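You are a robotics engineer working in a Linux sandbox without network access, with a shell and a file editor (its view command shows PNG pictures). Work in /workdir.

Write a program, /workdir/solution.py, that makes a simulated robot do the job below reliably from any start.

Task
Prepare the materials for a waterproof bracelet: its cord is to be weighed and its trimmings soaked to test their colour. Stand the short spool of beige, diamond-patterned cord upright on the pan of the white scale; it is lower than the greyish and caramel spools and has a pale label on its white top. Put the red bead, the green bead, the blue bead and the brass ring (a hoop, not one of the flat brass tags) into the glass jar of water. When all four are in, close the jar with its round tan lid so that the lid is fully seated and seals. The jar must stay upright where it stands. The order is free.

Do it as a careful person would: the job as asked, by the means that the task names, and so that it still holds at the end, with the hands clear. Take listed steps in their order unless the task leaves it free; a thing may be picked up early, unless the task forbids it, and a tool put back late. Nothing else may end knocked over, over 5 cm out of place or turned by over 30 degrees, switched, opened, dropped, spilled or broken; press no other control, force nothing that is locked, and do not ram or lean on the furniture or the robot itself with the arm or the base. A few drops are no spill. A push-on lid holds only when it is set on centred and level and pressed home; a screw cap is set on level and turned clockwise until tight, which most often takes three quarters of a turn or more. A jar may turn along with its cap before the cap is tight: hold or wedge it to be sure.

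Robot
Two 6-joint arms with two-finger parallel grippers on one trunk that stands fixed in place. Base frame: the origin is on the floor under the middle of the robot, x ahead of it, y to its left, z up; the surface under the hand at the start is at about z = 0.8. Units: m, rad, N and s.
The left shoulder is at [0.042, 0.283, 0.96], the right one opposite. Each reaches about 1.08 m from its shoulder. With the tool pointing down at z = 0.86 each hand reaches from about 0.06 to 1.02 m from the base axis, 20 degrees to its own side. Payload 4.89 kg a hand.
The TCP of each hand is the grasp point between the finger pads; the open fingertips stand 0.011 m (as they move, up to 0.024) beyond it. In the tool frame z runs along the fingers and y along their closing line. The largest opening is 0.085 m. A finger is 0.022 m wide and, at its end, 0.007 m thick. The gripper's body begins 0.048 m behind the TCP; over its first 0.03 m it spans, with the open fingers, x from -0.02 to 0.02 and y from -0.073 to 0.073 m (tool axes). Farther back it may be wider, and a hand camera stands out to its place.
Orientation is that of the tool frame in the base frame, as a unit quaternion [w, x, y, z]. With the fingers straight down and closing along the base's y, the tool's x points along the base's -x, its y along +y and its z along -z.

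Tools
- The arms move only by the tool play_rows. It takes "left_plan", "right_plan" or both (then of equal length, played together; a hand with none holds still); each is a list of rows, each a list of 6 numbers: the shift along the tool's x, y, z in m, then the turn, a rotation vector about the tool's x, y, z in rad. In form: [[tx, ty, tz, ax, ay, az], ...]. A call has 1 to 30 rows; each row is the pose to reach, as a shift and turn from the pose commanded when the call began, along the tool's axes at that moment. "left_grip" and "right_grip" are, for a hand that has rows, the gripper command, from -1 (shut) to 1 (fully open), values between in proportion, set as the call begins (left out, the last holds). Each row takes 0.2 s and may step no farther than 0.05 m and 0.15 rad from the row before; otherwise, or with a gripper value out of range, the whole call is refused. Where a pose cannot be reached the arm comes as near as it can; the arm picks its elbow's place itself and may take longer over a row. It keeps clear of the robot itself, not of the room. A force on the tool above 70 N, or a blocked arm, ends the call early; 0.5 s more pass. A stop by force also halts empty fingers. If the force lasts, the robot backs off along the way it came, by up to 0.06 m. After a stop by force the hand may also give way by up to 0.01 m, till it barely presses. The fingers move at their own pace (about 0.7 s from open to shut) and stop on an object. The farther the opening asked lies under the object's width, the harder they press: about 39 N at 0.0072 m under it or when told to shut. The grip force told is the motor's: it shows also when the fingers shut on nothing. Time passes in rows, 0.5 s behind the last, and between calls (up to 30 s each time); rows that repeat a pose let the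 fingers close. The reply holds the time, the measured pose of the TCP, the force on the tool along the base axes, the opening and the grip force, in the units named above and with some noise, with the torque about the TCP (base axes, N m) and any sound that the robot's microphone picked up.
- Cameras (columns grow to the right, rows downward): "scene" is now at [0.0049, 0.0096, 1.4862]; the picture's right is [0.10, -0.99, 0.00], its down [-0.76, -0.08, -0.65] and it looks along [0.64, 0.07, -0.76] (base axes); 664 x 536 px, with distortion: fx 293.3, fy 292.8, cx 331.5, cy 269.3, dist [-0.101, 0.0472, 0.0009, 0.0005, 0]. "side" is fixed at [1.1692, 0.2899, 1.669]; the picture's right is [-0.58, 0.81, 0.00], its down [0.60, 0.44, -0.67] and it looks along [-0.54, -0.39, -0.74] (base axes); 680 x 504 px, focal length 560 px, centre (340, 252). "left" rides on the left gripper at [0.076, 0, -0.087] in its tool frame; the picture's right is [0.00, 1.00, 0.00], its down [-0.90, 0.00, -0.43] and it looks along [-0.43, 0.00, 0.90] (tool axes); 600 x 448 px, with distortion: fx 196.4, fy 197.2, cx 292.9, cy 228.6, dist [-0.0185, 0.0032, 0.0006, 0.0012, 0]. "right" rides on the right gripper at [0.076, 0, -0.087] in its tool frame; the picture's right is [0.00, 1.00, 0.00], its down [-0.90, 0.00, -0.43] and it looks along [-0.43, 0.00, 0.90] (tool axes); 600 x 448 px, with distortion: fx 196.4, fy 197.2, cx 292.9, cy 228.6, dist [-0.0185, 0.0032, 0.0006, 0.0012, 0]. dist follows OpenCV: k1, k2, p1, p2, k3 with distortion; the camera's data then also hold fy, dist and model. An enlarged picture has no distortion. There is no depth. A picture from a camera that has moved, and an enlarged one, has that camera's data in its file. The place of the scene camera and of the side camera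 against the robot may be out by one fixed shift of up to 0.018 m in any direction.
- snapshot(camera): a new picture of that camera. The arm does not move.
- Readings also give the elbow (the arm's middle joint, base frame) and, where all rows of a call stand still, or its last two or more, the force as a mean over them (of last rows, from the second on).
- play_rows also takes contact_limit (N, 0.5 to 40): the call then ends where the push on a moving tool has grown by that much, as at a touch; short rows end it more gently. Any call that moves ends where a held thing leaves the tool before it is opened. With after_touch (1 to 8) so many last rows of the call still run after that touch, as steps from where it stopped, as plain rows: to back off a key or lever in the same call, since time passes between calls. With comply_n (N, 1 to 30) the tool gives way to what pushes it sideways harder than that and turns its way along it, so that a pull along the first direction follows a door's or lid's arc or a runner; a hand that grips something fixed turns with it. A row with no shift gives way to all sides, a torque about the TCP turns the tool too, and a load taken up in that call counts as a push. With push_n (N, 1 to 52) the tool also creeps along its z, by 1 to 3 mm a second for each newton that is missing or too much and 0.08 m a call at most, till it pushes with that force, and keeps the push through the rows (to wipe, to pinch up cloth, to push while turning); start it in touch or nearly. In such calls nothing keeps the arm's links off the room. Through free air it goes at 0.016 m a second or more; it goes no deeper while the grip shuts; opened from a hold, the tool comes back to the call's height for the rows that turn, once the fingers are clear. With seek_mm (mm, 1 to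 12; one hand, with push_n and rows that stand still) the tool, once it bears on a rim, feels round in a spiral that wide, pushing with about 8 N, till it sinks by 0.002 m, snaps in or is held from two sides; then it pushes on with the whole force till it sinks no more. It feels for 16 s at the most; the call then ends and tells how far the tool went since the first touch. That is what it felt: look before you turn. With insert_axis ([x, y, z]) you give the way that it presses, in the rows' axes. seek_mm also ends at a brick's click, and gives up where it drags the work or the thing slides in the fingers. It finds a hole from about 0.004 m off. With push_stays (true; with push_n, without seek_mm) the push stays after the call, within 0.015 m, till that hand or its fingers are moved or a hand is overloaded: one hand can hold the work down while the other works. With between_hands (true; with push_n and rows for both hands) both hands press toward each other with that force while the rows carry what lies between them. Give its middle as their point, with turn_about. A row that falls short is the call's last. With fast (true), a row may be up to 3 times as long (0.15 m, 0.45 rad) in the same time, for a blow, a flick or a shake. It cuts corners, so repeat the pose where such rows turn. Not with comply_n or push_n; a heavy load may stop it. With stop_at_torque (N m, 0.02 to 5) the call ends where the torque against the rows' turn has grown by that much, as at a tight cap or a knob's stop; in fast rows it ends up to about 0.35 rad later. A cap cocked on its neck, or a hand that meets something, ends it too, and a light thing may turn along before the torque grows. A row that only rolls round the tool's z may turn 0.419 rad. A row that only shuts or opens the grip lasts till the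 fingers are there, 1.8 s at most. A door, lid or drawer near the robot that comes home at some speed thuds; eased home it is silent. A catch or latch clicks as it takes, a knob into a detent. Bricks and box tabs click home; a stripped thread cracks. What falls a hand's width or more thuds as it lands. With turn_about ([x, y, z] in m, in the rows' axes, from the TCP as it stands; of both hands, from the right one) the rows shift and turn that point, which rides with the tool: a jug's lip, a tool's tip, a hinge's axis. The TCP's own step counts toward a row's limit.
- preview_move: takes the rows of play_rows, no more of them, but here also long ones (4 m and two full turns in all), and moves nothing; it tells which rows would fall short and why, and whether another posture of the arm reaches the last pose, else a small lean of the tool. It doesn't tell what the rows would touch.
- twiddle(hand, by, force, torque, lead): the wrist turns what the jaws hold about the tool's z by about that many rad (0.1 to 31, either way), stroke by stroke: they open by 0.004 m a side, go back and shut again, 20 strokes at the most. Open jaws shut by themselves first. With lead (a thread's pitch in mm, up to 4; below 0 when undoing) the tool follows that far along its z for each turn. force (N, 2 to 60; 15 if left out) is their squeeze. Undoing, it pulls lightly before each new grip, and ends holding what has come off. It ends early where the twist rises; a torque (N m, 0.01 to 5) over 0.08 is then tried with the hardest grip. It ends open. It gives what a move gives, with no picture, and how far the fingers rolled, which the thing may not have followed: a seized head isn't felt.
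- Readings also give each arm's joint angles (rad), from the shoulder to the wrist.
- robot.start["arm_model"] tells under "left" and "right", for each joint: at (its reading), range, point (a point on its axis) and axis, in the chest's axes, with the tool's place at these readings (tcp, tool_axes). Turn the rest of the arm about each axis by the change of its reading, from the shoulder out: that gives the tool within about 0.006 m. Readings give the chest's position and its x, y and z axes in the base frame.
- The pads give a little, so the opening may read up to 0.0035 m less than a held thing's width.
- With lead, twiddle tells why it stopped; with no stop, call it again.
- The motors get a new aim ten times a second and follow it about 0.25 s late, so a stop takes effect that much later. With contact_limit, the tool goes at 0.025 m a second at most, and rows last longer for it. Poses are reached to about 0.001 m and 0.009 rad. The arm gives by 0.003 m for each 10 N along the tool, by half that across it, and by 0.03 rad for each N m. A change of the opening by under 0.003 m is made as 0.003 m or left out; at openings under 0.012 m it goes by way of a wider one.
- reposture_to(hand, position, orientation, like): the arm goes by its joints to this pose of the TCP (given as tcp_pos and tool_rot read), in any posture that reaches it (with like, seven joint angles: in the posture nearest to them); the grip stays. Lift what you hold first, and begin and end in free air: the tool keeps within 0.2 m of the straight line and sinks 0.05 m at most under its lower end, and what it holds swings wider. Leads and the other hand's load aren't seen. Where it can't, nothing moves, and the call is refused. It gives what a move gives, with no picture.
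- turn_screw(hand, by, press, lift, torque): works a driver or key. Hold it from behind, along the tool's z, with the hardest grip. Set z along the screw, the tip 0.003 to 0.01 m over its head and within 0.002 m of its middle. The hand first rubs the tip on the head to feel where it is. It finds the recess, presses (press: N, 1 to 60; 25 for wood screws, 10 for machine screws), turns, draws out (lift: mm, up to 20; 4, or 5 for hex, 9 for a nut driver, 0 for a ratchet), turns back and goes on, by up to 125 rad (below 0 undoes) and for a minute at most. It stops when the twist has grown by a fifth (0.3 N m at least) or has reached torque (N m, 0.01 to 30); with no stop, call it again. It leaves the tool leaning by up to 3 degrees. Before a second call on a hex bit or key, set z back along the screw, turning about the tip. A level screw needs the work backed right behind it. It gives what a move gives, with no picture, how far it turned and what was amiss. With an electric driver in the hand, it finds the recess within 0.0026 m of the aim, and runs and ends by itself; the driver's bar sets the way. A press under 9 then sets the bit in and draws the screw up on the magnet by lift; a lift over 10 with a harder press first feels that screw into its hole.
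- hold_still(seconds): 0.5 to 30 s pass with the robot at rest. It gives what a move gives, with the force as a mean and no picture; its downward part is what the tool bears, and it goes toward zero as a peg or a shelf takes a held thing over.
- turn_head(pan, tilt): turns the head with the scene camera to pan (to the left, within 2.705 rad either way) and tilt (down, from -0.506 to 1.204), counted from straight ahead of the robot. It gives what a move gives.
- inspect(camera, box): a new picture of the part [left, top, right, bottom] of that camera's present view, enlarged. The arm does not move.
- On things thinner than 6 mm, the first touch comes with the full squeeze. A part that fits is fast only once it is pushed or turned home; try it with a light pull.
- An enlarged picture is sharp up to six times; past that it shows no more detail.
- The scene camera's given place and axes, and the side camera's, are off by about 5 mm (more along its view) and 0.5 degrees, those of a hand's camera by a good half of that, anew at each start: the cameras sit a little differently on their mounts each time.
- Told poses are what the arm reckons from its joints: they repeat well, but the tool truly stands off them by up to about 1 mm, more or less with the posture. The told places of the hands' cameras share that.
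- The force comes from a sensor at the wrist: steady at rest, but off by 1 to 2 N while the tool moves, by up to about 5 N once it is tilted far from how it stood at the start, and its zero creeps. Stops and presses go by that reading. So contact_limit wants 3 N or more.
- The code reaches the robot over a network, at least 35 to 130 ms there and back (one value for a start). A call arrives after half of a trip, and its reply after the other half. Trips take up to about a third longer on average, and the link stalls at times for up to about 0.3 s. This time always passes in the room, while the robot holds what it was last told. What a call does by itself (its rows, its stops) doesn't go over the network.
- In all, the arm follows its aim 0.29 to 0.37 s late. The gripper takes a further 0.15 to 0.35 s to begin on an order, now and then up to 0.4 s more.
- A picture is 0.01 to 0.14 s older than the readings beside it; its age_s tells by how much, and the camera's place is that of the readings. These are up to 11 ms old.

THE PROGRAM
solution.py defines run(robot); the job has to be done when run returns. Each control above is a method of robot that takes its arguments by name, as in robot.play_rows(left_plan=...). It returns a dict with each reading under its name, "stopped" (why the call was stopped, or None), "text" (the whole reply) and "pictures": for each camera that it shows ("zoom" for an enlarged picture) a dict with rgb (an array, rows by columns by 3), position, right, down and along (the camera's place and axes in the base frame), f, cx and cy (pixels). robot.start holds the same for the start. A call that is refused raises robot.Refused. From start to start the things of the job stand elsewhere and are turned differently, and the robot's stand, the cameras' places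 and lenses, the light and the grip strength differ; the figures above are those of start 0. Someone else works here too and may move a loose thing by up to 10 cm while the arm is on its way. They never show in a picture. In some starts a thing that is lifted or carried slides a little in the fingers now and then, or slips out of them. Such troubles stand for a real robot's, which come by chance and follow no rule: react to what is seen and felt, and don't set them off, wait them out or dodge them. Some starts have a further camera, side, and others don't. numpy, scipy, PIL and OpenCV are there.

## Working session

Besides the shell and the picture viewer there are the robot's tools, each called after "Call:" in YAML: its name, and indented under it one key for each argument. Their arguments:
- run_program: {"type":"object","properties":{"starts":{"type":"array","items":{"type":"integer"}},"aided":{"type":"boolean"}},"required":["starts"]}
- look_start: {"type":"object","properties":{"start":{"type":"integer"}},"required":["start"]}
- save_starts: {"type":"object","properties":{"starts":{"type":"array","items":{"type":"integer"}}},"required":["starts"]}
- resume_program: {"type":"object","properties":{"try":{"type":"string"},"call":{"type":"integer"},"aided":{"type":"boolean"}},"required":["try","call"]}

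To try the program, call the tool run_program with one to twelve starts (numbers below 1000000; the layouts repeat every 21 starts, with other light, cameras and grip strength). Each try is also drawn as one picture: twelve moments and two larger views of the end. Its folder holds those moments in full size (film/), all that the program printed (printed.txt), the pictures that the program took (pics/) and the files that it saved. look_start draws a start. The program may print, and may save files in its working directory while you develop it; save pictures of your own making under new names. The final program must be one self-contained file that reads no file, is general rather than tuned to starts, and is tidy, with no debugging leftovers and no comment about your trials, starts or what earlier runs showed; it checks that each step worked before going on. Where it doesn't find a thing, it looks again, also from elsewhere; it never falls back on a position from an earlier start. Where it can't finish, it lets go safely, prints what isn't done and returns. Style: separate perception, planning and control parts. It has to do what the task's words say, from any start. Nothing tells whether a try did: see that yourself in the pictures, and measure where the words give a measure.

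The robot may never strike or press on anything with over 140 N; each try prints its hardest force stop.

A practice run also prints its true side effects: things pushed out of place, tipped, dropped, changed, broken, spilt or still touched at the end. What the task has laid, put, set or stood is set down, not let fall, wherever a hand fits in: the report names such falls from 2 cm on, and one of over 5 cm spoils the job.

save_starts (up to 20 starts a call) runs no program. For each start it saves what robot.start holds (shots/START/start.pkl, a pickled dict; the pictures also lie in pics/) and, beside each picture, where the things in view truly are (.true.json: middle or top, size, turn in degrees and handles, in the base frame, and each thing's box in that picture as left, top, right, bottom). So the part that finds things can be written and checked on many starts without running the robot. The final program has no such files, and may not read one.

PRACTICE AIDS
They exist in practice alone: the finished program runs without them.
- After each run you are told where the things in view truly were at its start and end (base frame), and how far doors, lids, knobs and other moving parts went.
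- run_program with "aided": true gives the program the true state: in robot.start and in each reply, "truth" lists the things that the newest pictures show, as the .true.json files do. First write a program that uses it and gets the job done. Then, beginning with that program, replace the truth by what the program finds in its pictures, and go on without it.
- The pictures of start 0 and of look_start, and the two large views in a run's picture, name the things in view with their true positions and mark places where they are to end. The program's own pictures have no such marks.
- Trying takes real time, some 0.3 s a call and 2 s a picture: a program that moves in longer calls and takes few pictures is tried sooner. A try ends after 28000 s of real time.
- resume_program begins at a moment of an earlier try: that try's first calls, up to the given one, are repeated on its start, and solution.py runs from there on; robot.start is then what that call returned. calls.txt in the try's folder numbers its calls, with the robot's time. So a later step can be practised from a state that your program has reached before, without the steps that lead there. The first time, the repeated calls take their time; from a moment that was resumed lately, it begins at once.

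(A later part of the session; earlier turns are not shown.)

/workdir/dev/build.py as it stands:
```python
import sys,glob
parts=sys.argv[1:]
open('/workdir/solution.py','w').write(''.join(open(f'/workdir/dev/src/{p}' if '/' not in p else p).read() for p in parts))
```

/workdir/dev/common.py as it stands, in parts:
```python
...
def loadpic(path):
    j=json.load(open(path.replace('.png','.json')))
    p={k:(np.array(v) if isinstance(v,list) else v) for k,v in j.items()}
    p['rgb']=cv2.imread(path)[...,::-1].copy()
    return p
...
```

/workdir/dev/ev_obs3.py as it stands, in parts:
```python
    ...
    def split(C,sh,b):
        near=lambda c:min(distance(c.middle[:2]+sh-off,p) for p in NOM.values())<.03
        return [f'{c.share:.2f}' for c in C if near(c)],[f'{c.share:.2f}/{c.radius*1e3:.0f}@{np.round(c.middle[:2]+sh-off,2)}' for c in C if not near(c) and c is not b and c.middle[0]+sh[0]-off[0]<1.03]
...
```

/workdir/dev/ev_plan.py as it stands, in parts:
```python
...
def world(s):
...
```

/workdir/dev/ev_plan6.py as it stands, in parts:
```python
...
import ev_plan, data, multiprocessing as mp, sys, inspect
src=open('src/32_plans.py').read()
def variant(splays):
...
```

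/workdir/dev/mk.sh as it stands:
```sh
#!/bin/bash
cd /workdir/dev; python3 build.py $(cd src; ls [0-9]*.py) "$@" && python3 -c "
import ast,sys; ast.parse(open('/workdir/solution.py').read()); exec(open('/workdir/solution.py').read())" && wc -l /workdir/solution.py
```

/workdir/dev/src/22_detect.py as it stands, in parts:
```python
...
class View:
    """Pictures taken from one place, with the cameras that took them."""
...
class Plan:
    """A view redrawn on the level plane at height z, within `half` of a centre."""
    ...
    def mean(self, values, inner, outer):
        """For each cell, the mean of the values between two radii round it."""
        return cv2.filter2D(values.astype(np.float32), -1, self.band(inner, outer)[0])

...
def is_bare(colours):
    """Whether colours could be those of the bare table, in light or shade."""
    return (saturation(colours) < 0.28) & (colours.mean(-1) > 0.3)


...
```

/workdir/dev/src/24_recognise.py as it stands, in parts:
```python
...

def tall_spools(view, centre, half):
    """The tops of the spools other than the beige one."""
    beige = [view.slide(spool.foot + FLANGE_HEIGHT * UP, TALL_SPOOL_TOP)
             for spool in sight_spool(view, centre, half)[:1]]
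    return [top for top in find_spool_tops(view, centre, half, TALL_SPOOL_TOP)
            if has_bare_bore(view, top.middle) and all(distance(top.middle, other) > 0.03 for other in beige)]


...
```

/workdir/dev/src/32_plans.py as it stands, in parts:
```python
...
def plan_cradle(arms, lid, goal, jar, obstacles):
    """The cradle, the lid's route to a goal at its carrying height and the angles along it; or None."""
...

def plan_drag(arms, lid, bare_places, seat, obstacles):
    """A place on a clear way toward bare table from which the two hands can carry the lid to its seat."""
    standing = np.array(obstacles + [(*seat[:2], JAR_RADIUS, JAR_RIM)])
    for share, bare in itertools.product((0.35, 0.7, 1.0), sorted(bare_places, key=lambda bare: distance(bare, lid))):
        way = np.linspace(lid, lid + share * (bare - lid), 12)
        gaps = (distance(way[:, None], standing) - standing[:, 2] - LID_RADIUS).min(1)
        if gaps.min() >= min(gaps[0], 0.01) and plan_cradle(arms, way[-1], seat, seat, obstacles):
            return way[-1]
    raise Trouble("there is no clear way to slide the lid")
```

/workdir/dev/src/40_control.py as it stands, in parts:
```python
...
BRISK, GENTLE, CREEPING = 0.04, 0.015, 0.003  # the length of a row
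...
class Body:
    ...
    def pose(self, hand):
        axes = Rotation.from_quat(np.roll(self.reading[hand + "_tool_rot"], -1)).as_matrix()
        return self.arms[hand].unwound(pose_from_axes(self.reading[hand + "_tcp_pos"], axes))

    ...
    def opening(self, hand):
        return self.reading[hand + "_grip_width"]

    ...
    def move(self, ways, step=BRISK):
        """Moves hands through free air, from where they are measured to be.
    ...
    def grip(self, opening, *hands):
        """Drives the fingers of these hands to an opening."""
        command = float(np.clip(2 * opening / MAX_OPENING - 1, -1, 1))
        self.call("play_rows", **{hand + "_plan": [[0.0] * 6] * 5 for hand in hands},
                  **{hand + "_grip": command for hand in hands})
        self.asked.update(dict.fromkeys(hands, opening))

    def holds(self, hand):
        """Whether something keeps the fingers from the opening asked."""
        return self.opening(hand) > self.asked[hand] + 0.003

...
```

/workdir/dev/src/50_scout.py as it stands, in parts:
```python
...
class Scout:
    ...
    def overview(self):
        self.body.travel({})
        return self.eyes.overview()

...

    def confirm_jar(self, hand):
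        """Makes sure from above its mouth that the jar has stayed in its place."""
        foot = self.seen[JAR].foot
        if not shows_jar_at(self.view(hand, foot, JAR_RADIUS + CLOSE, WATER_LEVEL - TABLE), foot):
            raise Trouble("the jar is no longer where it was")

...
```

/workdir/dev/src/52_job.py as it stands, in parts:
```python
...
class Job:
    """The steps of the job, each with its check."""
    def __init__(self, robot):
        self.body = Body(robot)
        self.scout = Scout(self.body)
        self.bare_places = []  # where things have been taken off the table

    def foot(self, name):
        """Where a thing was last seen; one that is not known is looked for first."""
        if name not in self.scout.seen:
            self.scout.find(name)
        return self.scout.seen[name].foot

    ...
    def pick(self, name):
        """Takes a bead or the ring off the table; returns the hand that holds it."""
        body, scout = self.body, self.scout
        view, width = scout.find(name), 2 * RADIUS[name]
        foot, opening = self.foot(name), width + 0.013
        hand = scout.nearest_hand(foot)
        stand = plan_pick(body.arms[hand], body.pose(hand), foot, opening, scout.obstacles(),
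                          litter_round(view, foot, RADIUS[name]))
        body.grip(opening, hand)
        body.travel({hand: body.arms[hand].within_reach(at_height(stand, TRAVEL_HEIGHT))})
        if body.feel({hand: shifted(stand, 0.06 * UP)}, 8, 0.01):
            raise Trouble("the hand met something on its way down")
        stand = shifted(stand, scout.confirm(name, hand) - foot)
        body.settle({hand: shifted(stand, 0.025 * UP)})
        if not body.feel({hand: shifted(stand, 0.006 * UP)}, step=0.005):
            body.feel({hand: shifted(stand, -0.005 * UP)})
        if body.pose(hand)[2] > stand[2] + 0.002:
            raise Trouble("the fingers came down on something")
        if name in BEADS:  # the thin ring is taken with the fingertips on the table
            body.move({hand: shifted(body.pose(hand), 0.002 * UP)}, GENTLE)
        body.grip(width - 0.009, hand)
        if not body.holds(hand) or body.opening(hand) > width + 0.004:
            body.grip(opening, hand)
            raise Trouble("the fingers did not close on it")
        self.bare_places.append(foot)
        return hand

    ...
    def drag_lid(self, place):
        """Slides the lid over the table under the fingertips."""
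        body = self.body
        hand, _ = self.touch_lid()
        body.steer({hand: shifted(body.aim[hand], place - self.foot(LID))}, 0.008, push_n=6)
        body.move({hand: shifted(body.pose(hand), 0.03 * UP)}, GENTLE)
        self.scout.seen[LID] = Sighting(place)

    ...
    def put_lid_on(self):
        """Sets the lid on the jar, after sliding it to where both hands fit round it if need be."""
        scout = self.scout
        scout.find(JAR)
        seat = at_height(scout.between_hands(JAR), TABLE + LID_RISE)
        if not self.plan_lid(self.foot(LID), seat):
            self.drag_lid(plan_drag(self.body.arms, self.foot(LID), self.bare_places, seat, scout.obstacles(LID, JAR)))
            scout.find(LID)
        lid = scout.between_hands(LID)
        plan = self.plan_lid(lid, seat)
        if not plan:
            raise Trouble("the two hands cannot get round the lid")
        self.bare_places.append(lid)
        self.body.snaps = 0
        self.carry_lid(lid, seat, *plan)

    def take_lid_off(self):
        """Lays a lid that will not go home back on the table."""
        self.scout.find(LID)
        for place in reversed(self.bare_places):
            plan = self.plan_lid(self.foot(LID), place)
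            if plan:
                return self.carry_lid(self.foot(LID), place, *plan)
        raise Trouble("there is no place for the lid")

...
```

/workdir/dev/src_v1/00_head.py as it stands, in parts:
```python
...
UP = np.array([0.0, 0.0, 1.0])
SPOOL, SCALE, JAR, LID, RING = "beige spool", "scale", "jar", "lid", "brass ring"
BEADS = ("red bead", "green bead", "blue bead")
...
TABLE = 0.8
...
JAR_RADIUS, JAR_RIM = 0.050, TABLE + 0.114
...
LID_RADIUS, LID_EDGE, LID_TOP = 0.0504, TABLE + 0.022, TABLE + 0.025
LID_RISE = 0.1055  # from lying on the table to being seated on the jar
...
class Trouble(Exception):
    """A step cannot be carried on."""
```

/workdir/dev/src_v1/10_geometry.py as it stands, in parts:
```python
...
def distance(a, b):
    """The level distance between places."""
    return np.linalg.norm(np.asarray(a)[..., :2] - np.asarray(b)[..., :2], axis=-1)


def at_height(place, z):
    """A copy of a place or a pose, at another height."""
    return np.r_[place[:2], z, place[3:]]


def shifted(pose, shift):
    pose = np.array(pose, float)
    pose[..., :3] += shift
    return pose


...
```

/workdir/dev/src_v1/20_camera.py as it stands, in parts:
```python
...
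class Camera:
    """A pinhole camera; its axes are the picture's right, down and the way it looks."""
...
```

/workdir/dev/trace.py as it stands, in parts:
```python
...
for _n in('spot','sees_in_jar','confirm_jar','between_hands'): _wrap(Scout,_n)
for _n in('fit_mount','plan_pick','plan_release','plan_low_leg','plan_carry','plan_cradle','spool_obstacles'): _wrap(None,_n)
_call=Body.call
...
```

View /workdir/runs/030_start176/film.png

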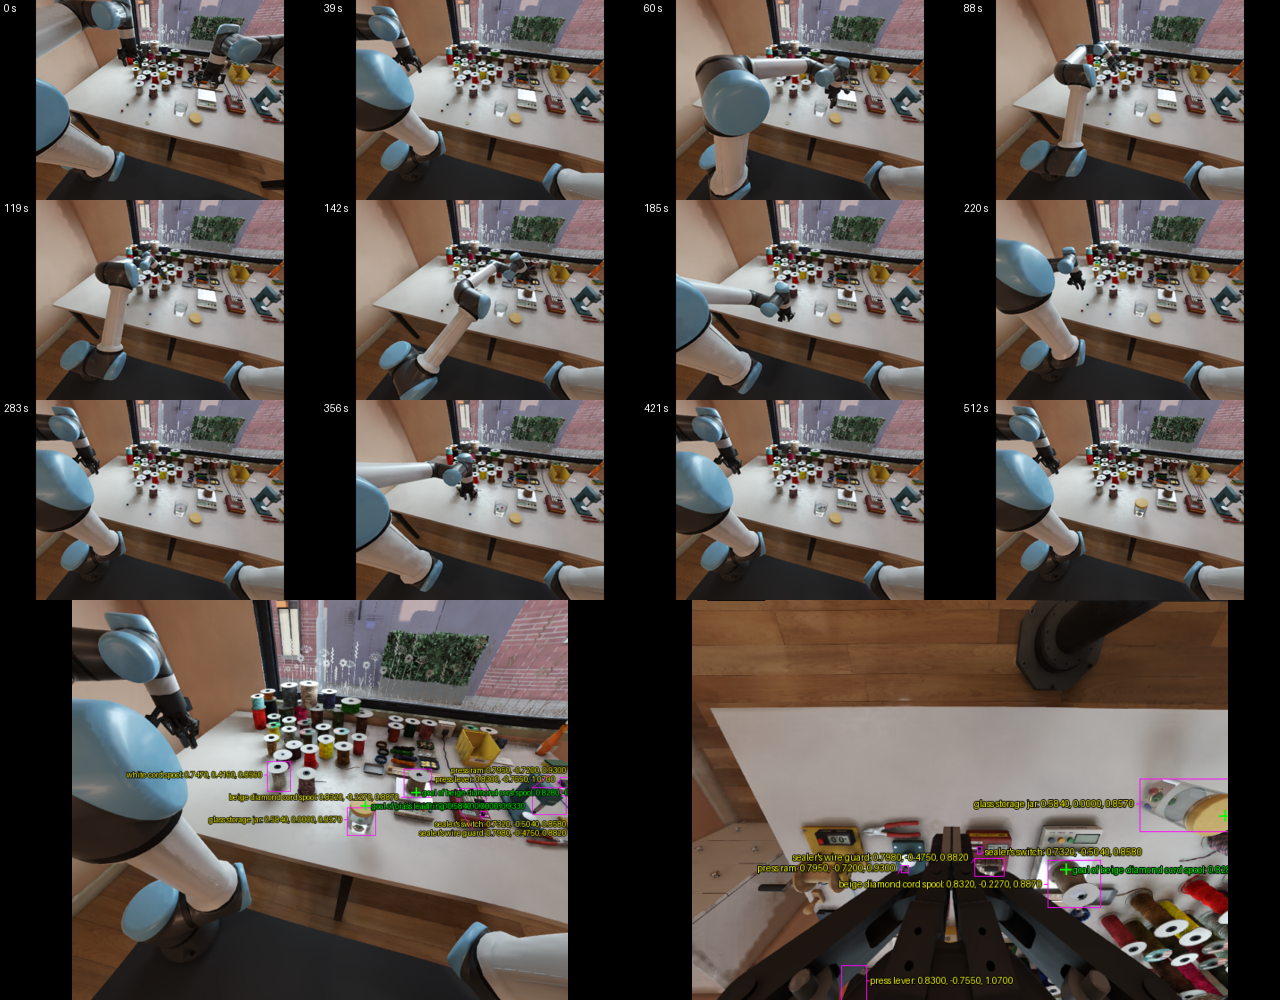

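```bash
cd /workdir/dev; grep -h "plan_cradle" ../runs/029_start161/log.txt | cut -c1-220; cat > inject4.py <<'E'


# ---- the lid is slid first
_plan_lid=Job.plan_lid
_first=[True]
def _pl(self,lid,goal):
    if _first[0]:
        _first[0]=False; return None
    return _plan_lid(self,lid,goal)
Job.plan_lid=_pl
E
./mk.sh /workdir/dev/trace.py /workdir/dev/inject4.py
```

```text
   plan_cradle([0.5485, -0.2297, 0.8], [0.571, -0.0914, 0.9055], [0.5703, -0.091, 0.8]) -> ((0.5500), <(13, 3)>, <(13,)>)
   plan_cradle([0.5492, -0.23, 0.8], [0.571, -0.0914, 0.9055], [0.5703, -0.091, 0.8]) -> ((0.5500), <(13, 3)>, <(13,)>)
1513 /workdir/solution.py
```

Call:
run_program:
  starts: [14,35,2]
  aided: true

```text
start 14: the program ran to its end; ended at 579 s after 283 calls; force stops 0; side effects: none; picture: runs/031_start14/film.png
truly, at the start (base frame, m): beige diamond cord spool middle [0.867, 0.055, 0.843], turned 14.0 degrees; scale pan top [0.828, -0.325, 0.844], turned -90.0 degrees; red bead middle [0.38, 0.066, 0.808], turned 134.0 degrees; glass storage jar middle [0.571, -0.091, 0.857], turned 104.0 degrees; green bead middle [0.45, 0.21, 0.808], turned -127.0 degrees; blue bead middle [0.512, 0.221, 0.808], turned 67.0 degrees; brass lead ring middle [0.676, -0.179, 0.802], turned 39.0 degrees; pink camouflage cord spool middle [0.728, 0.168, 0.859], turned -63.0 degrees; white cord spool middle [0.747, 0.316, 0.856], turned -90.0 degrees; lid middle [0.55, -0.23, 0.813], turned -90.0 degrees; pink camouflage cord end middle [0.784, 0.172, 0.804]
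truly, at the end (base frame, m): beige diamond cord spool middle [0.829, -0.325, 0.887], turned 14.0 degrees; scale pan top [0.828, -0.325, 0.844], turned -90.0 degrees; red bead middle [0.591, -0.081, 0.815], turned 26.0 degrees; glass storage jar middle [0.571, -0.091, 0.857], turned 104.0 degrees; green bead middle [0.588, -0.061, 0.813], turned -111.0 degrees; blue bead middle [0.57, -0.093, 0.815], turned 93.0 degrees; brass lead ring middle [0.571, -0.091, 0.807], turned 37.0 degrees; sealer's switch middle [0.732, -0.604, 0.858], slid to 0.0 (shut 0.0, open 0.016); sealer's wire guard middle [0.797, -0.575, 0.882], turned to -0.0 degrees (shut 0.0, open 105.0); scale's gram and metre key middle [0.713, -0.391, 0.838], slid to -0.0 (shut 0.0, open 0.004)
truly, parts that move: sealer's switch slides from 0 (shut) to 16 (open) mm: 0 at the start, 0 to 0 on the way, 0 at the end; sealer's wire guard turns from 0 (shut) to 105 (open) degrees: -0 at the start, -0 to -0 on the way, -0 at the end; scale's gram and metre key slides from 0 (shut) to 4 (open) mm: -0 at the start, -0 to -0 on the way, -0 at the end; scale's ON key slides from 0 (shut) to 4 (open) mm: -0 at the start, -0 to -0 on the way, -0 at the end; scale's ZERO key slides from 0 (shut) to 4 (open) mm: -0 at the start, -0 to -0 on the way, -0 at the end; scale pan slides from -2 (shut) to 8 (open) mm: -0 at the start, -0 to 0.4 on the way, 0.4 at the end; jig's thumb screw turns from 0 (shut) to 90 (open) degrees: 0 at the start, 0 to 0 on the way, 0 at the end; jig's sliding post slides from 0 (shut) to 80 (open) mm: 0 at the start, 0 to 0 on the way, 0 at the end
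All done.

start 35: the program ran to its end; ended at 996 s after 497 calls; force stops 0; side effects: blue bead on the floor; picture: runs/031_start35/film.png
truly, at the start (base frame, m): beige diamond cord spool middle [0.867, 0.055, 0.843], turned 14.0 degrees; scale pan top [0.828, -0.325, 0.844], turned -90.0 degrees; red bead middle [0.38, 0.066, 0.808], turned 134.0 degrees; glass storage jar middle [0.571, -0.091, 0.857], turned 104.0 degrees; green bead middle [0.45, 0.21, 0.808], turned -127.0 degrees; blue bead middle [0.512, 0.221, 0.808], turned 67.0 degrees; brass lead ring middle [0.676, -0.179, 0.802], turned 39.0 degrees; lid middle [0.55, -0.23, 0.813], turned -90.0 degrees; scale's ON key middle [0.713, -0.335, 0.838], slid to -0.0 (shut 0.0, open 0.004); scale's ZERO key middle [0.713, -0.363, 0.838], slid to -0.0 (shut 0.0, open 0.004); scale's gram and metre key middle [0.713, -0.391, 0.838], slid to -0.0 (shut 0.0, open 0.004)
truly, at the end (base frame, m): beige diamond cord spool middle [0.832, -0.33, 0.887], turned 15.0 degrees; scale pan top [0.828, -0.325, 0.844], turned -90.0 degrees; red bead middle [0.568, -0.095, 0.858], turned 132.0 degrees; glass storage jar middle [0.571, -0.091, 0.857], turned 104.0 degrees; green bead middle [0.58, -0.078, 0.858], turned -121.0 degrees; blue bead middle [-1.812, 1.448, 0.008], turned 177.0 degrees; brass lead ring middle [0.573, -0.1, 0.807], turned 118.0 degrees; sealer's switch middle [0.732, -0.604, 0.858], slid to 0.0 (shut 0.0, open 0.016); sealer's wire guard middle [0.797, -0.575, 0.882], turned to -0.0 degrees (shut 0.0, open 105.0); scale's gram and metre key middle [0.713, -0.391, 0.838], slid to -0.0 (shut 0.0, open 0.004)
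truly, parts that move: scale's ON key slides from 0 (shut) to 4 (open) mm: -0 at the start, -0 to -0 on the way, -0 at the end; scale's ZERO key slides from 0 (shut) to 4 (open) mm: -0 at the start, -0 to -0 on the way, -0 at the end; scale's gram and metre key slides from 0 (shut) to 4 (open) mm: -0 at the start, -0 to -0 on the way, -0 at the end; sealer's switch slides from 0 (shut) to 16 (open) mm: 0 at the start, 0 to 0 on the way, 0 at the end; sealer's wire guard turns from 0 (shut) to 105 (open) degrees: -0 at the start, -0 to -0 on the way, -0 at the end; scale pan slides from -2 (shut) to 8 (open) mm: -0 at the start, -0 to 0.5 on the way, 0.4 at the end; jig's thumb screw turns from 0 (shut) to 90 (open) degrees: 0 at the start, 0 to 0 on the way, 0 at the end; jig's sliding post slides from 0 (shut) to 80 (open) mm: 0 at the start, 0 to 0 on the way, 0 at the end
brass ring in the jar: stopped in row 12 (right hand): the held thing left the tool; the commanded pose is now the measured one
blue bead in the jar: stopped in row 5 (left hand): the held thing left the tool; the commanded pose is now the measured one
blue bead in the jar: the blue bead is nowhere to be seen
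blue bead in the jar: the blue bead is nowhere to be seen
blue bead in the jar: the blue bead is nowhere to be seen
blue bead in the jar: the blue bead is nowhere to be seen
blue bead in the jar: the blue bead is nowhere to be seen
blue bead in the jar: the blue bead is nowhere to be seen
blue bead in the jar: the blue bead is nowhere to be seen
Not done: blue bead in the jar, jar closed

start 2: the program ran to its end; ended at 577 s after 290 calls; force stops 0; side effects: none; picture: runs/031_start2/film.png
truly, at the start (base frame, m): beige diamond cord spool middle [0.922, 0.085, 0.843], turned -82.0 degrees; scale pan top [0.878, -0.325, 0.844], turned -90.0 degrees; red bead middle [0.518, 0.247, 0.808], turned 68.0 degrees; glass storage jar middle [0.566, -0.106, 0.857], turned -96.0 degrees; green bead middle [0.547, 0.069, 0.808], turned 98.0 degrees; blue bead middle [0.543, 0.166, 0.808], turned -20.0 degrees; brass lead ring middle [0.676, 0.072, 0.802], turned -65.0 degrees; pink camouflage cord spool middle [0.778, 0.168, 0.859], turned -63.0 degrees; lid middle [0.6, -0.23, 0.813], turned -90.0 degrees; white cord spool middle [0.797, 0.316, 0.856], turned -90.0 degrees
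truly, at the end (base frame, m): beige diamond cord spool middle [0.878, -0.326, 0.887], turned -80.0 degrees; scale pan top [0.878, -0.325, 0.844], turned -90.0 degrees; red bead middle [0.563, -0.142, 0.858], turned 148.0 degrees; glass storage jar middle [0.566, -0.106, 0.857], turned -96.0 degrees; green bead middle [0.558, -0.088, 0.859], turned 46.0 degrees; blue bead middle [0.545, -0.106, 0.859], turned 4.0 degrees; brass lead ring middle [0.566, -0.107, 0.807], turned -68.0 degrees; sealer's switch middle [0.782, -0.604, 0.858], slid to 0.0 (shut 0.0, open 0.016)
truly, parts that move: sealer's switch slides from 0 (shut) to 16 (open) mm: 0 at the start, 0 to 0 on the way, 0 at the end; scale's ON key slides from 0 (shut) to 4 (open) mm: -0 at the start, -0 to -0 on the way, -0 at the end; scale's ZERO key slides from 0 (shut) to 4 (open) mm: -0 at the start, -0 to -0 on the way, -0 at the end; scale's gram and metre key slides from 0 (shut) to 4 (open) mm: -0 at the start, -0 to -0 on the way, -0 at the end; scale pan slides from -2 (shut) to 8 (open) mm: -0 at the start, -0 to 0.4 on the way, 0.4 at the end; sealer's wire guard turns from 0 (shut) to 105 (open) degrees: -0 at the start, -0 to -0 on the way, -0 at the end; jig's thumb screw turns from 0 (shut) to 90 (open) degrees: 0 at the start, 0 to 0 on the way, 0 at the end; jig's sliding post slides from 0 (shut) to 80 (open) mm: 0 at the start, 0 to 0 on the way, 0 at the end
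jar closed: there is no clear way to slide the lid
jar closed: there is no clear way to slide the lid
jar closed: there is no clear way to slide the lid
jar closed: there is no clear way to slide the lid
jar closed: there is no clear way to slide the lid
jar closed: there is no clear way to slide the lid
jar closed: there is no clear way to slide the lid
jar closed: there is no clear way to slide the lid
Not done: jar closed
```

```bash
cd /workdir; d=runs/031_start35; for n in $(grep -n "left the tool" $d/log.txt | grep "#" | cut -d: -f1); do sed -n "$((n-4)),$((n+3))p" $d/log.txt | cut -c1-190; echo; done; d=runs/031_start2; grep "spool_obstacles" $d/log.txt | cut -c1-900; grep "plan_cradle\|spot(scale" $d/log.txt | head -8 | cut -c1-200; echo; d=runs/029_start149;  grep "spool_obstacles" $d/log.txt | cut -c1-900; grep "plan_cradle" $d/log.txt | cut -c1-200
```

```text
   plan_release([0.6766, -0.1777, 0.8237, -1.7449, 0.0002, 0.0028], [0.5708, -0.0903, 0.8], 0.0354) -> [0.5708, -0.0903, 0.9022, -1.7453, 0.0, 0.0]
   plan_low_leg([0.6766, -0.1777, 0.8237, -1.7449, 0.0002, 0.0028], [0.5708, -0.0903, 0.8], 0.0354) -> ([0.6766, -0.1777, 0.8637, -1.7449, 0.0002, 0.0028], [0.662, -0.1656, 0.8637, -1.7449, 
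      #93 t=186.8 play  r5:[0.6759,-0.1774,0.8637,-1.7449,0.0002,0.0028] F[0.4,-0.2,0.0] w0.0292 
      #94 t=188.4 play contact_limit=5.00 r3:[0.6613,-0.1655,0.8637,-1.7449,0.0002,0.0028] F[0.3,-0.8,0.4] w0.0292 
      #95 t=191.7 play  r13:[0.5705,-0.0895,0.9872,-1.7449,-0.0002,-0.0028] F[1.0,-1.0,0.4] w0.02 heard: thud | stopped in row 12 (right hand): the held thing left the tool; the commanded po
!! soak: stopped in row 12 (right hand): the held thing left the tool; the commanded pose is now the measured one
      #96 t=193.7 play  r6:[0.5578,-0.1656,0.9894,-1.7478,0.0028,-0.0002] F[0.1,-0.1,0.4] w0.02 
      #97 picture right

      #173 t=362.6 play  l1:[0.5112,0.2206,0.8248,0.002,-0.002,-0.0] F[-0.2,0.0,0.2] w0.0328 
      #174 t=365.0 play left_grip=-0.74 l5:[0.5113,0.2206,0.8248,0.002,-0.002,-0.0] F[0.0,0.2,0.1] w0.0196 
   plan_release([0.5113, 0.2206, 0.8248, 0.002, -0.002, -0.0], [0.5705, -0.0905, 0.8], 0.0260) -> [0.5705, -0.0905, 0.903, 0.0, 0.0, 0.0]
   plan_low_leg([0.5113, 0.2206, 0.8248, 0.002, -0.002, -0.0], [0.5705, -0.0905, 0.8], 0.0260) -> ([0.5113, 0.2206, 0.8648, 0.002, -0.002, -0.0], [0.546, 0.0383, 0.8648, 0.002, -0.002, -0.0]
      #175 t=366.7 play  l5:[0.511,0.2207,0.8649,0.002,0.0,0.0] F[-0.4,0.0,-0.1] w0.0108 heard: thud, thud, thud | stopped in row 5 (left hand): the held thing left the tool; the commanded p
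!! soak: stopped in row 5 (left hand): the held thing left the tool; the commanded pose is now the measured one
      #176 t=371.5 play  l20:[0.4802,0.5801,1.1699,0.002,0.0,0.0] F[0.2,-0.4,0.2] w0.0108 heard: thud, thud, thud, thud
      #177 t=375.9 play  r18:[0.6454,-0.0901,0.9902,-0.0,0.0,0.002] F[-0.3,-0.3,0.6] w0.02 

   spool_obstacles() -> ((1.0615, 0.0479, 0.0785, 0.9190), (0.9887, 0.2146, 0.0769, 0.9190), (0.8973, 0.3313, 0.0789, 0.9190), (1.0048, 0.3107, 0.0748, 0.9190), (0.7952, 0.3121, 0.0790, 0.9190), (1.0465, 0.4572, 0.0746, 0.9190), (1.1131, 0.1551, 0.0782, 0.9190), (0.7840, 0.1677, 0.0755, 0.9190))
   spool_obstacles() -> ((1.0662, 0.0485, 0.0506, 0.9190), (1.1168, 0.1573, 0.0490, 0.9190), (1.1895, -0.0174, 0.0490, 0.9190), (1.1794, 0.2817, 0.0490, 0.9190), (0.9942, 0.2166, 0.0490, 0.9190), (0.9399, 0.3259, 0.0490, 0.9190), (0.7994, 0.3132, 0.0490, 0.9190), (0.7782, 0.1691, 0.0490, 0.9190))
   spot(scale, right, [0.8757, -0.3219, 0.844], 0.1200) -> (View, ([0.8789, -0.3265, 0.844], -0.0063))
   spot(scale, right, [0.8789, -0.3265, 0.844], 0.0300) -> (View, ([0.8789, -0.326, 0.844], -0.0039))
   spot(scale, right, [0.8789, -0.326, 0.844], 0.1200) -> (View, ([0.8795, -0.3265, 0.844], -0.0087))
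   spot(scale, right, [0.8795, -0.3265, 0.844], 0.0300) -> (View, ([0.8792, -0.3256, 0.844], -0.0006))
   plan_cradle([0.5987, -0.2308, 0.8], [0.5661, -0.1062, 0.9055], [0.5658, -0.1075, 0.8]) -> None
   plan_cradle([0.5989, -0.2309, 0.8], [0.5653, -0.1066, 0.9055], [0.5653, -0.1076, 0.8]) -> None
   plan_cradle([0.599, -0.2306, 0.8], [0.565, -0.1066, 0.9055], [0.5651, -0.1076, 0.8]) -> None
   plan_cradle([0.599, -0.2307, 0.8], [0.5661, -0.1062, 0.9055], [0.5658, -0.1074, 0.8]) -> None

   spool_obstacles() -> ((1.0264, 0.3318, 0.0763, 0.9190), (1.0834, 0.0615, 0.0806, 0.9190), (0.9160, 0.3522, 0.0800, 0.9190), (1.0086, 0.2329, 0.0781, 0.9190), (1.0705, 0.4846, 0.0766, 0.9190), (0.8105, 0.3302, 0.0802, 0.9190), (0.7983, 0.1816, 0.0764, 0.9190), (1.1370, 0.1736, 0.0794, 0.9190))
   spool_obstacles() -> ((1.1159, 0.1572, 0.0490, 0.9190), (0.9398, 0.3269, 0.0490, 0.9190), (1.1795, 0.2810, 0.0490, 0.9190), (1.0906, 0.3055, 0.0490, 0.9190), (0.9940, 0.2168, 0.0490, 0.9190), (1.0661, 0.0489, 0.0505, 0.9190), (1.1170, 0.1579, 0.0490, 0.9190), (1.1901, -0.0175, 0.0490, 0.9190))
   plan_cradle([0.599, -0.2292, 0.8], [0.5658, -0.1058, 0.9055], [0.5652, -0.1053, 0.8]) -> ((0.6100), <(13, 3)>, <(13,)>)
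   plan_cradle([0.5994, -0.2295, 0.8], [0.5658, -0.1058, 0.9055], [0.5652, -0.1053, 0.8]) -> ((0.6100), <(13, 3)>, <(13,)>)
```

View /workdir/runs/031_start2/film.png

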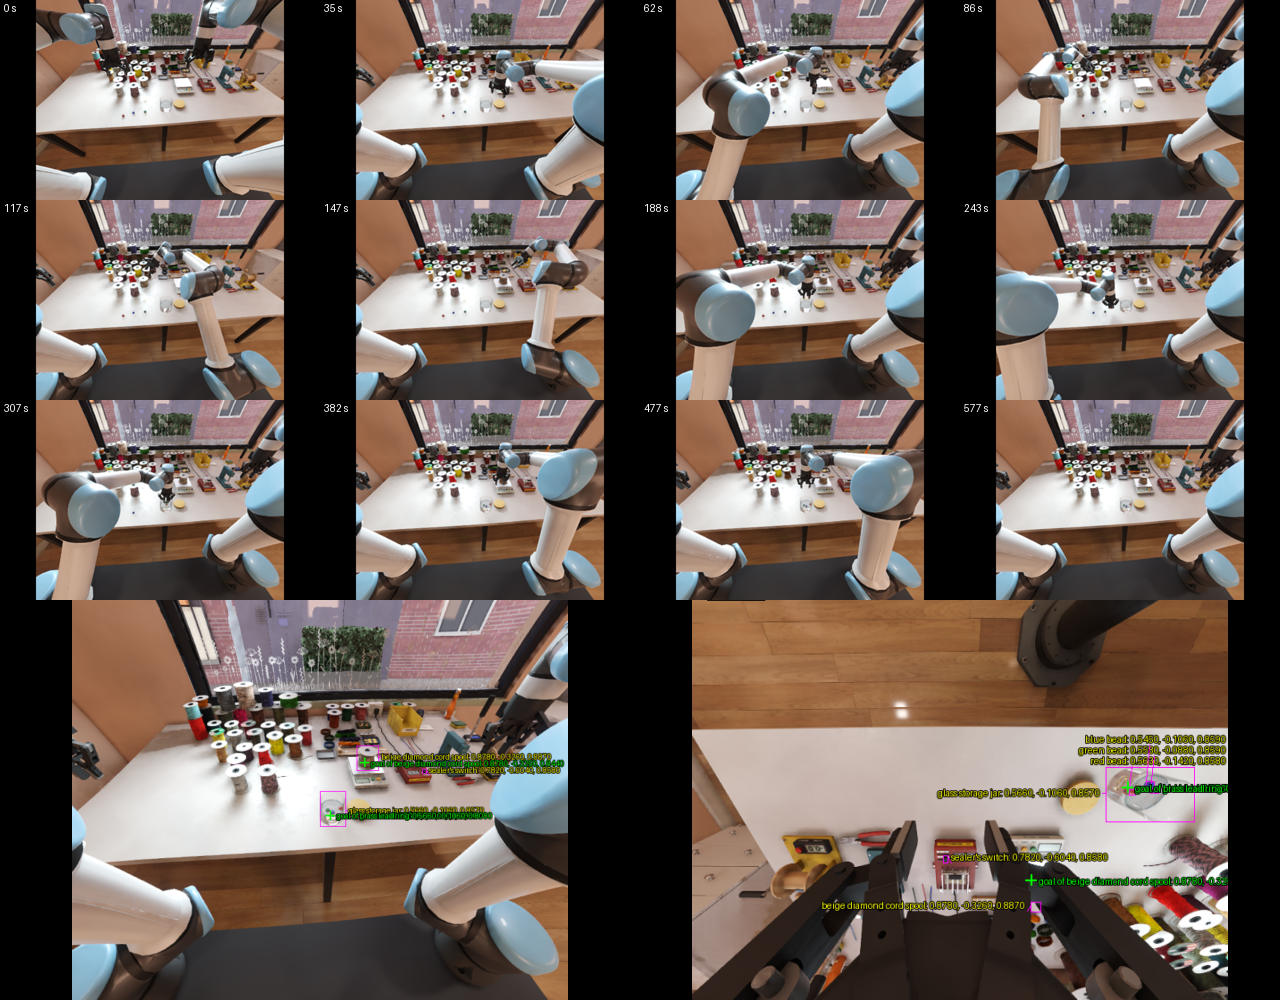

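```bash
cd /workdir/dev/src; python3 - <<'E'
def sub(p,a,b):
    s=open(p).read(); assert s.count(a)==1,(p,a,s.count(a)); open(p,'w').write(s.replace(a,b))
sub('24_recognise.py','''def tall_spools(''','''def bare_places(view, lid):
    """Places round the lid with enough bare table for it, the nearest first."""
    plan = Plan(view, lid, 0.3, TABLE, 0.005)
    bare = is_bare(plan.colours) | (distance(plan.points, lid) < 2 * LID_RADIUS)
    wide = plan.mean(bare, 0, LID_RADIUS + 0.03) > 0.95
    return sorted(plan.points[::8, ::8][wide[::8, ::8]], key=lambda place: distance(place, lid))


def tall_spools(''')
s=open('32_plans.py').read()
s=s[:s.index('def plan_drag(')]+'''def lid_gaps(places, obstacles):
    """How far a lid at each of these places is from the nearest obstacle."""
    obstacles = np.array(obstacles)
    return (distance(np.asarray(places)[..., None, :], obstacles) - obstacles[:, 2] - LID_RADIUS).min(-1)


def plan_drag(arms, lid, places, seat, obstacles):
    """The first of the places that the lid can slide to and from which the two hands can carry it to its seat."""
    for place in places:
        gaps = lid_gaps(np.linspace(lid, place, 12), obstacles + [(*seat[:2], JAR_RADIUS, JAR_RIM)])
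        if gaps.min() >= min(gaps[0], 0.01) and plan_cradle(arms, place, seat, seat, obstacles):
            return place
    raise Trouble("there is no clear way to slide the lid")
'''
open('32_plans.py','w').write(s)
sub('50_scout.py','''    def confirm_jar(self''','''    def places_for_lid(self):
        """Where else on the table the lid could lie, the nearest place first."""
        return [place for place in bare_places(self.overview(), self.seen[LID].foot)
                if lid_gaps(place, self.obstacles(LID)) > 0.02]

    def confirm_jar(self''')
j='52_job.py'
sub(j,"        self.bare_places = []  # where things have been taken off the table\n","")
sub(j,"        self.bare_places.append(foot)\n","        body.grip(body.opening(hand) - 0.0022, hand)  # a round thing that is squeezed hard can shoot away\n")
sub(j,"        self.bare_places.append(lid)\n","")
sub(j,'''            self.drag_lid(plan_drag(self.body.arms, self.foot(LID), self.bare_places, seat, scout.obstacles(LID, JAR)))
''','''            places = scout.places_for_lid()
            self.drag_lid(plan_drag(self.body.arms, self.foot(LID), places, seat, scout.obstacles(LID, JAR)))
''')
sub(j,"for place in reversed(self.bare_places):","for place in self.scout.places_for_lid():")
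sub(j,'''        if name in BEADS:  # the thin ring is taken with the fingertips on the table
            body.move({hand: shifted(body.pose(hand), 0.002 * UP)}, GENTLE)
''','')
sub('40_control.py',"self.asked[hand] + 0.003","self.asked[hand] + 0.001")
E
cd ..; sed -i 's/ w{o\[h+._grip_width.\]}"/ w{o[h+'"'"'_grip_width'"'"']} g{o[h+'"'"'_gripper_force'"'"']}"/' trace.py; sed -i "s/'plan_low_leg',/'plan_low_leg','plan_drag',/" trace.py; grep -c gripper_force trace.py
cat > ev_drag.py <<'E'
from ev_plan import *
import glob,multiprocessing as mp
from common import loadpic
def one(d):
    s=int(d.split('start')[-1])%21
    F=[f for f in sorted(glob.glob(d+'/pics/*.png'),key=lambda f:int(f.split('/')[-1].split('_')[0])) if '/000_' not in f][:4]
    Ps=[loadpic(f) for f in F]; v=View(Ps,[Camera(p) for p in Ps])
    arms,P,fix,yaw=world(s); fix=fix+[(*P['pan'][:2],.049,.931)]; jar=(*P[JAR][:2],.05,.914); seat=at_height(P[JAR],TABLE+LID_RISE)
    places=[p for p in bare_places(v,P['lid']) if lid_gaps(p,fix+[jar])>.02]
    t=time.time()
    try: r=(plan_drag(arms,P['lid'],places,seat,fix)-P['lid']).round(2)[:2]
    except Trouble as e: r=e
    t=time.time()-t; t2=time.time()
    pl=[p for p in bare_places(v,seat) if lid_gaps(p,fix+[jar])>.02]
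    off=next(((p-seat).round(2)[:2] for p in pl if plan_cradle(arms,seat,p,P[JAR],fix)),None)
    if s in (2,14,10,12):
        im=np.clip(Plan(v,P['lid'],.3,TABLE,.0015).colours*200,0,255).astype(np.uint8).copy()
        for p in places: cv2.circle(im,tuple(int(x) for x in ((p-P['lid']+.3)/.0015)[1::-1]),3,(255,0,0),-1)
        cv2.imwrite(f'/tmp/drag{s}.png',im[::-1,::-1,::-1])
    return f'{d[-3:]} L{s} n={len(places)} drag {r} {t:.1f}s | off {off} {time.time()-t2:.1f}s'
if __name__=='__main__':
    print('\n'.join(mp.Pool(2).map(one,sorted(glob.glob('/workdir/runs/029_*')+glob.glob('/workdir/runs/030_*')))))
    cv2.imwrite('/tmp/drag.png',np.hstack([cv2.imread(f'/tmp/drag{s}.png')[:400,:400] for s in (2,14,10,12)]))
E
python3 ev_drag.py
```

```text
1
147 L0 n=79 drag [-0.02 -0.02] 0.3s | off [-0.14 -0.02] 0.3s
148 L1 n=84 drag [-0.02 -0.02] 0.3s | off [-0.14 -0.02] 0.7s
149 L2 n=70 drag [-0.02 -0.02] 0.5s | off [-0.02  0.14] 0.4s
150 L3 n=84 drag [-0.02 -0.02] 0.3s | off [-0.14 -0.02] 0.3s
151 L4 n=83 drag [-0.02 -0.02] 0.3s | off [-0.14 -0.02] 0.3s
152 L5 n=67 drag [-0.02 -0.02] 0.3s | off [-0.14 -0.02] 0.3s
153 L6 n=80 drag [-0.02 -0.02] 0.3s | off [-0.1 -0.1] 0.3s
155 L8 n=74 drag [-0.02 -0.02] 0.3s | off [-0.14 -0.02] 0.3s
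159 L12 n=82 drag [-0.02 -0.02] 0.3s | off [-0.14 -0.02] 0.8s
161 L14 n=73 drag [-0.02 -0.02] 0.5s | off [-0.1 -0.1] 0.4s
154 L7 n=69 drag [-0.02 -0.02] 0.3s | off [-0.14 -0.02] 0.3s
156 L9 n=84 drag [-0.02 -0.02] 0.3s | off [-0.1 -0.1] 0.3s
157 L10 n=92 drag [-0.02 -0.02] 0.3s | off [-0.1 -0.1] 0.4s
158 L11 n=79 drag [-0.02 -0.02] 0.3s | off [-0.14 -0.02] 0.3s
160 L13 n=78 drag [-0.02 -0.02] 0.3s | off [-0.14 -0.02] 0.7s
162 L15 n=69 drag [-0.02 -0.02] 0.3s | off [-0.14 -0.02] 0.3s
163 L16 n=90 drag [-0.02 -0.02] 0.3s | off [-0.14  0.02] 0.3s
164 L17 n=78 drag [-0.02 -0.02] 0.3s | off [-0.14 -0.02] 0.3s
165 L18 n=86 drag [-0.02 -0.02] 0.3s | off [-0.02 -0.14] 0.3s
166 L19 n=74 drag [-0.02 -0.02] 0.3s | off [-0.14 -0.02] 0.3s
167 L20 n=71 drag [-0.02 -0.02] 0.3s | off [-0.14 -0.02] 0.3s
176 L8 n=72 drag [-0.02 -0.02] 0.3s | off [-0.1  0.1] 0.3s
```

View /tmp/drag.png

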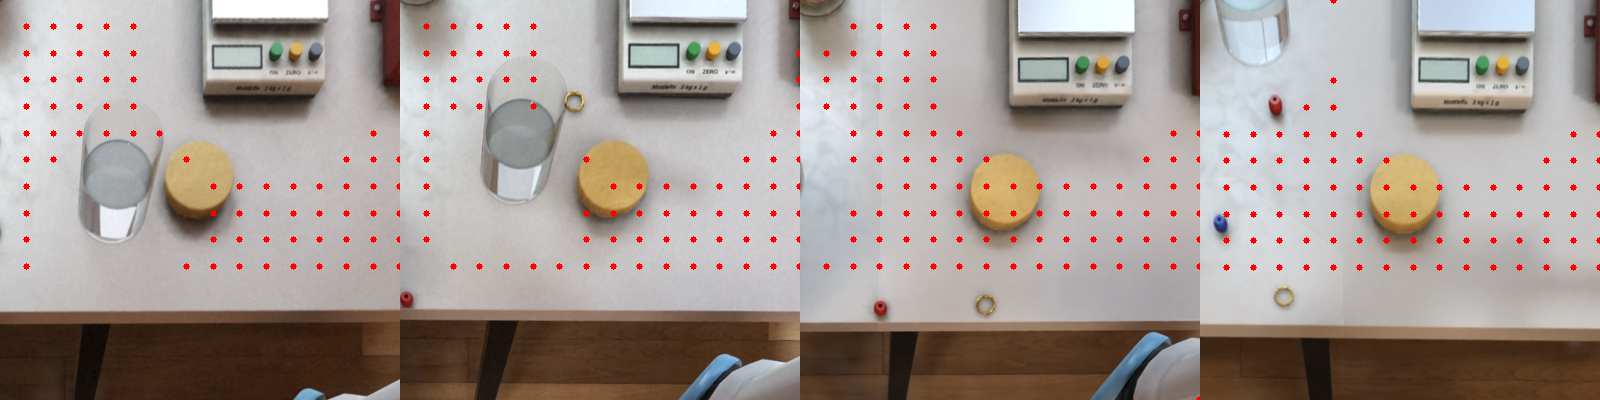

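```bash
cd /workdir/dev; cat >> inject4.py <<'E'
_seat_lid=Job.seat_lid
_once=[True]
def _sl(self):
    if _once[0]:
        _once[0]=False; return False
    return _seat_lid(self)
Job.seat_lid=_sl
E
./mk.sh /workdir/dev/trace.py /workdir/dev/inject4.py
```

```text
1534 /workdir/solution.py
```

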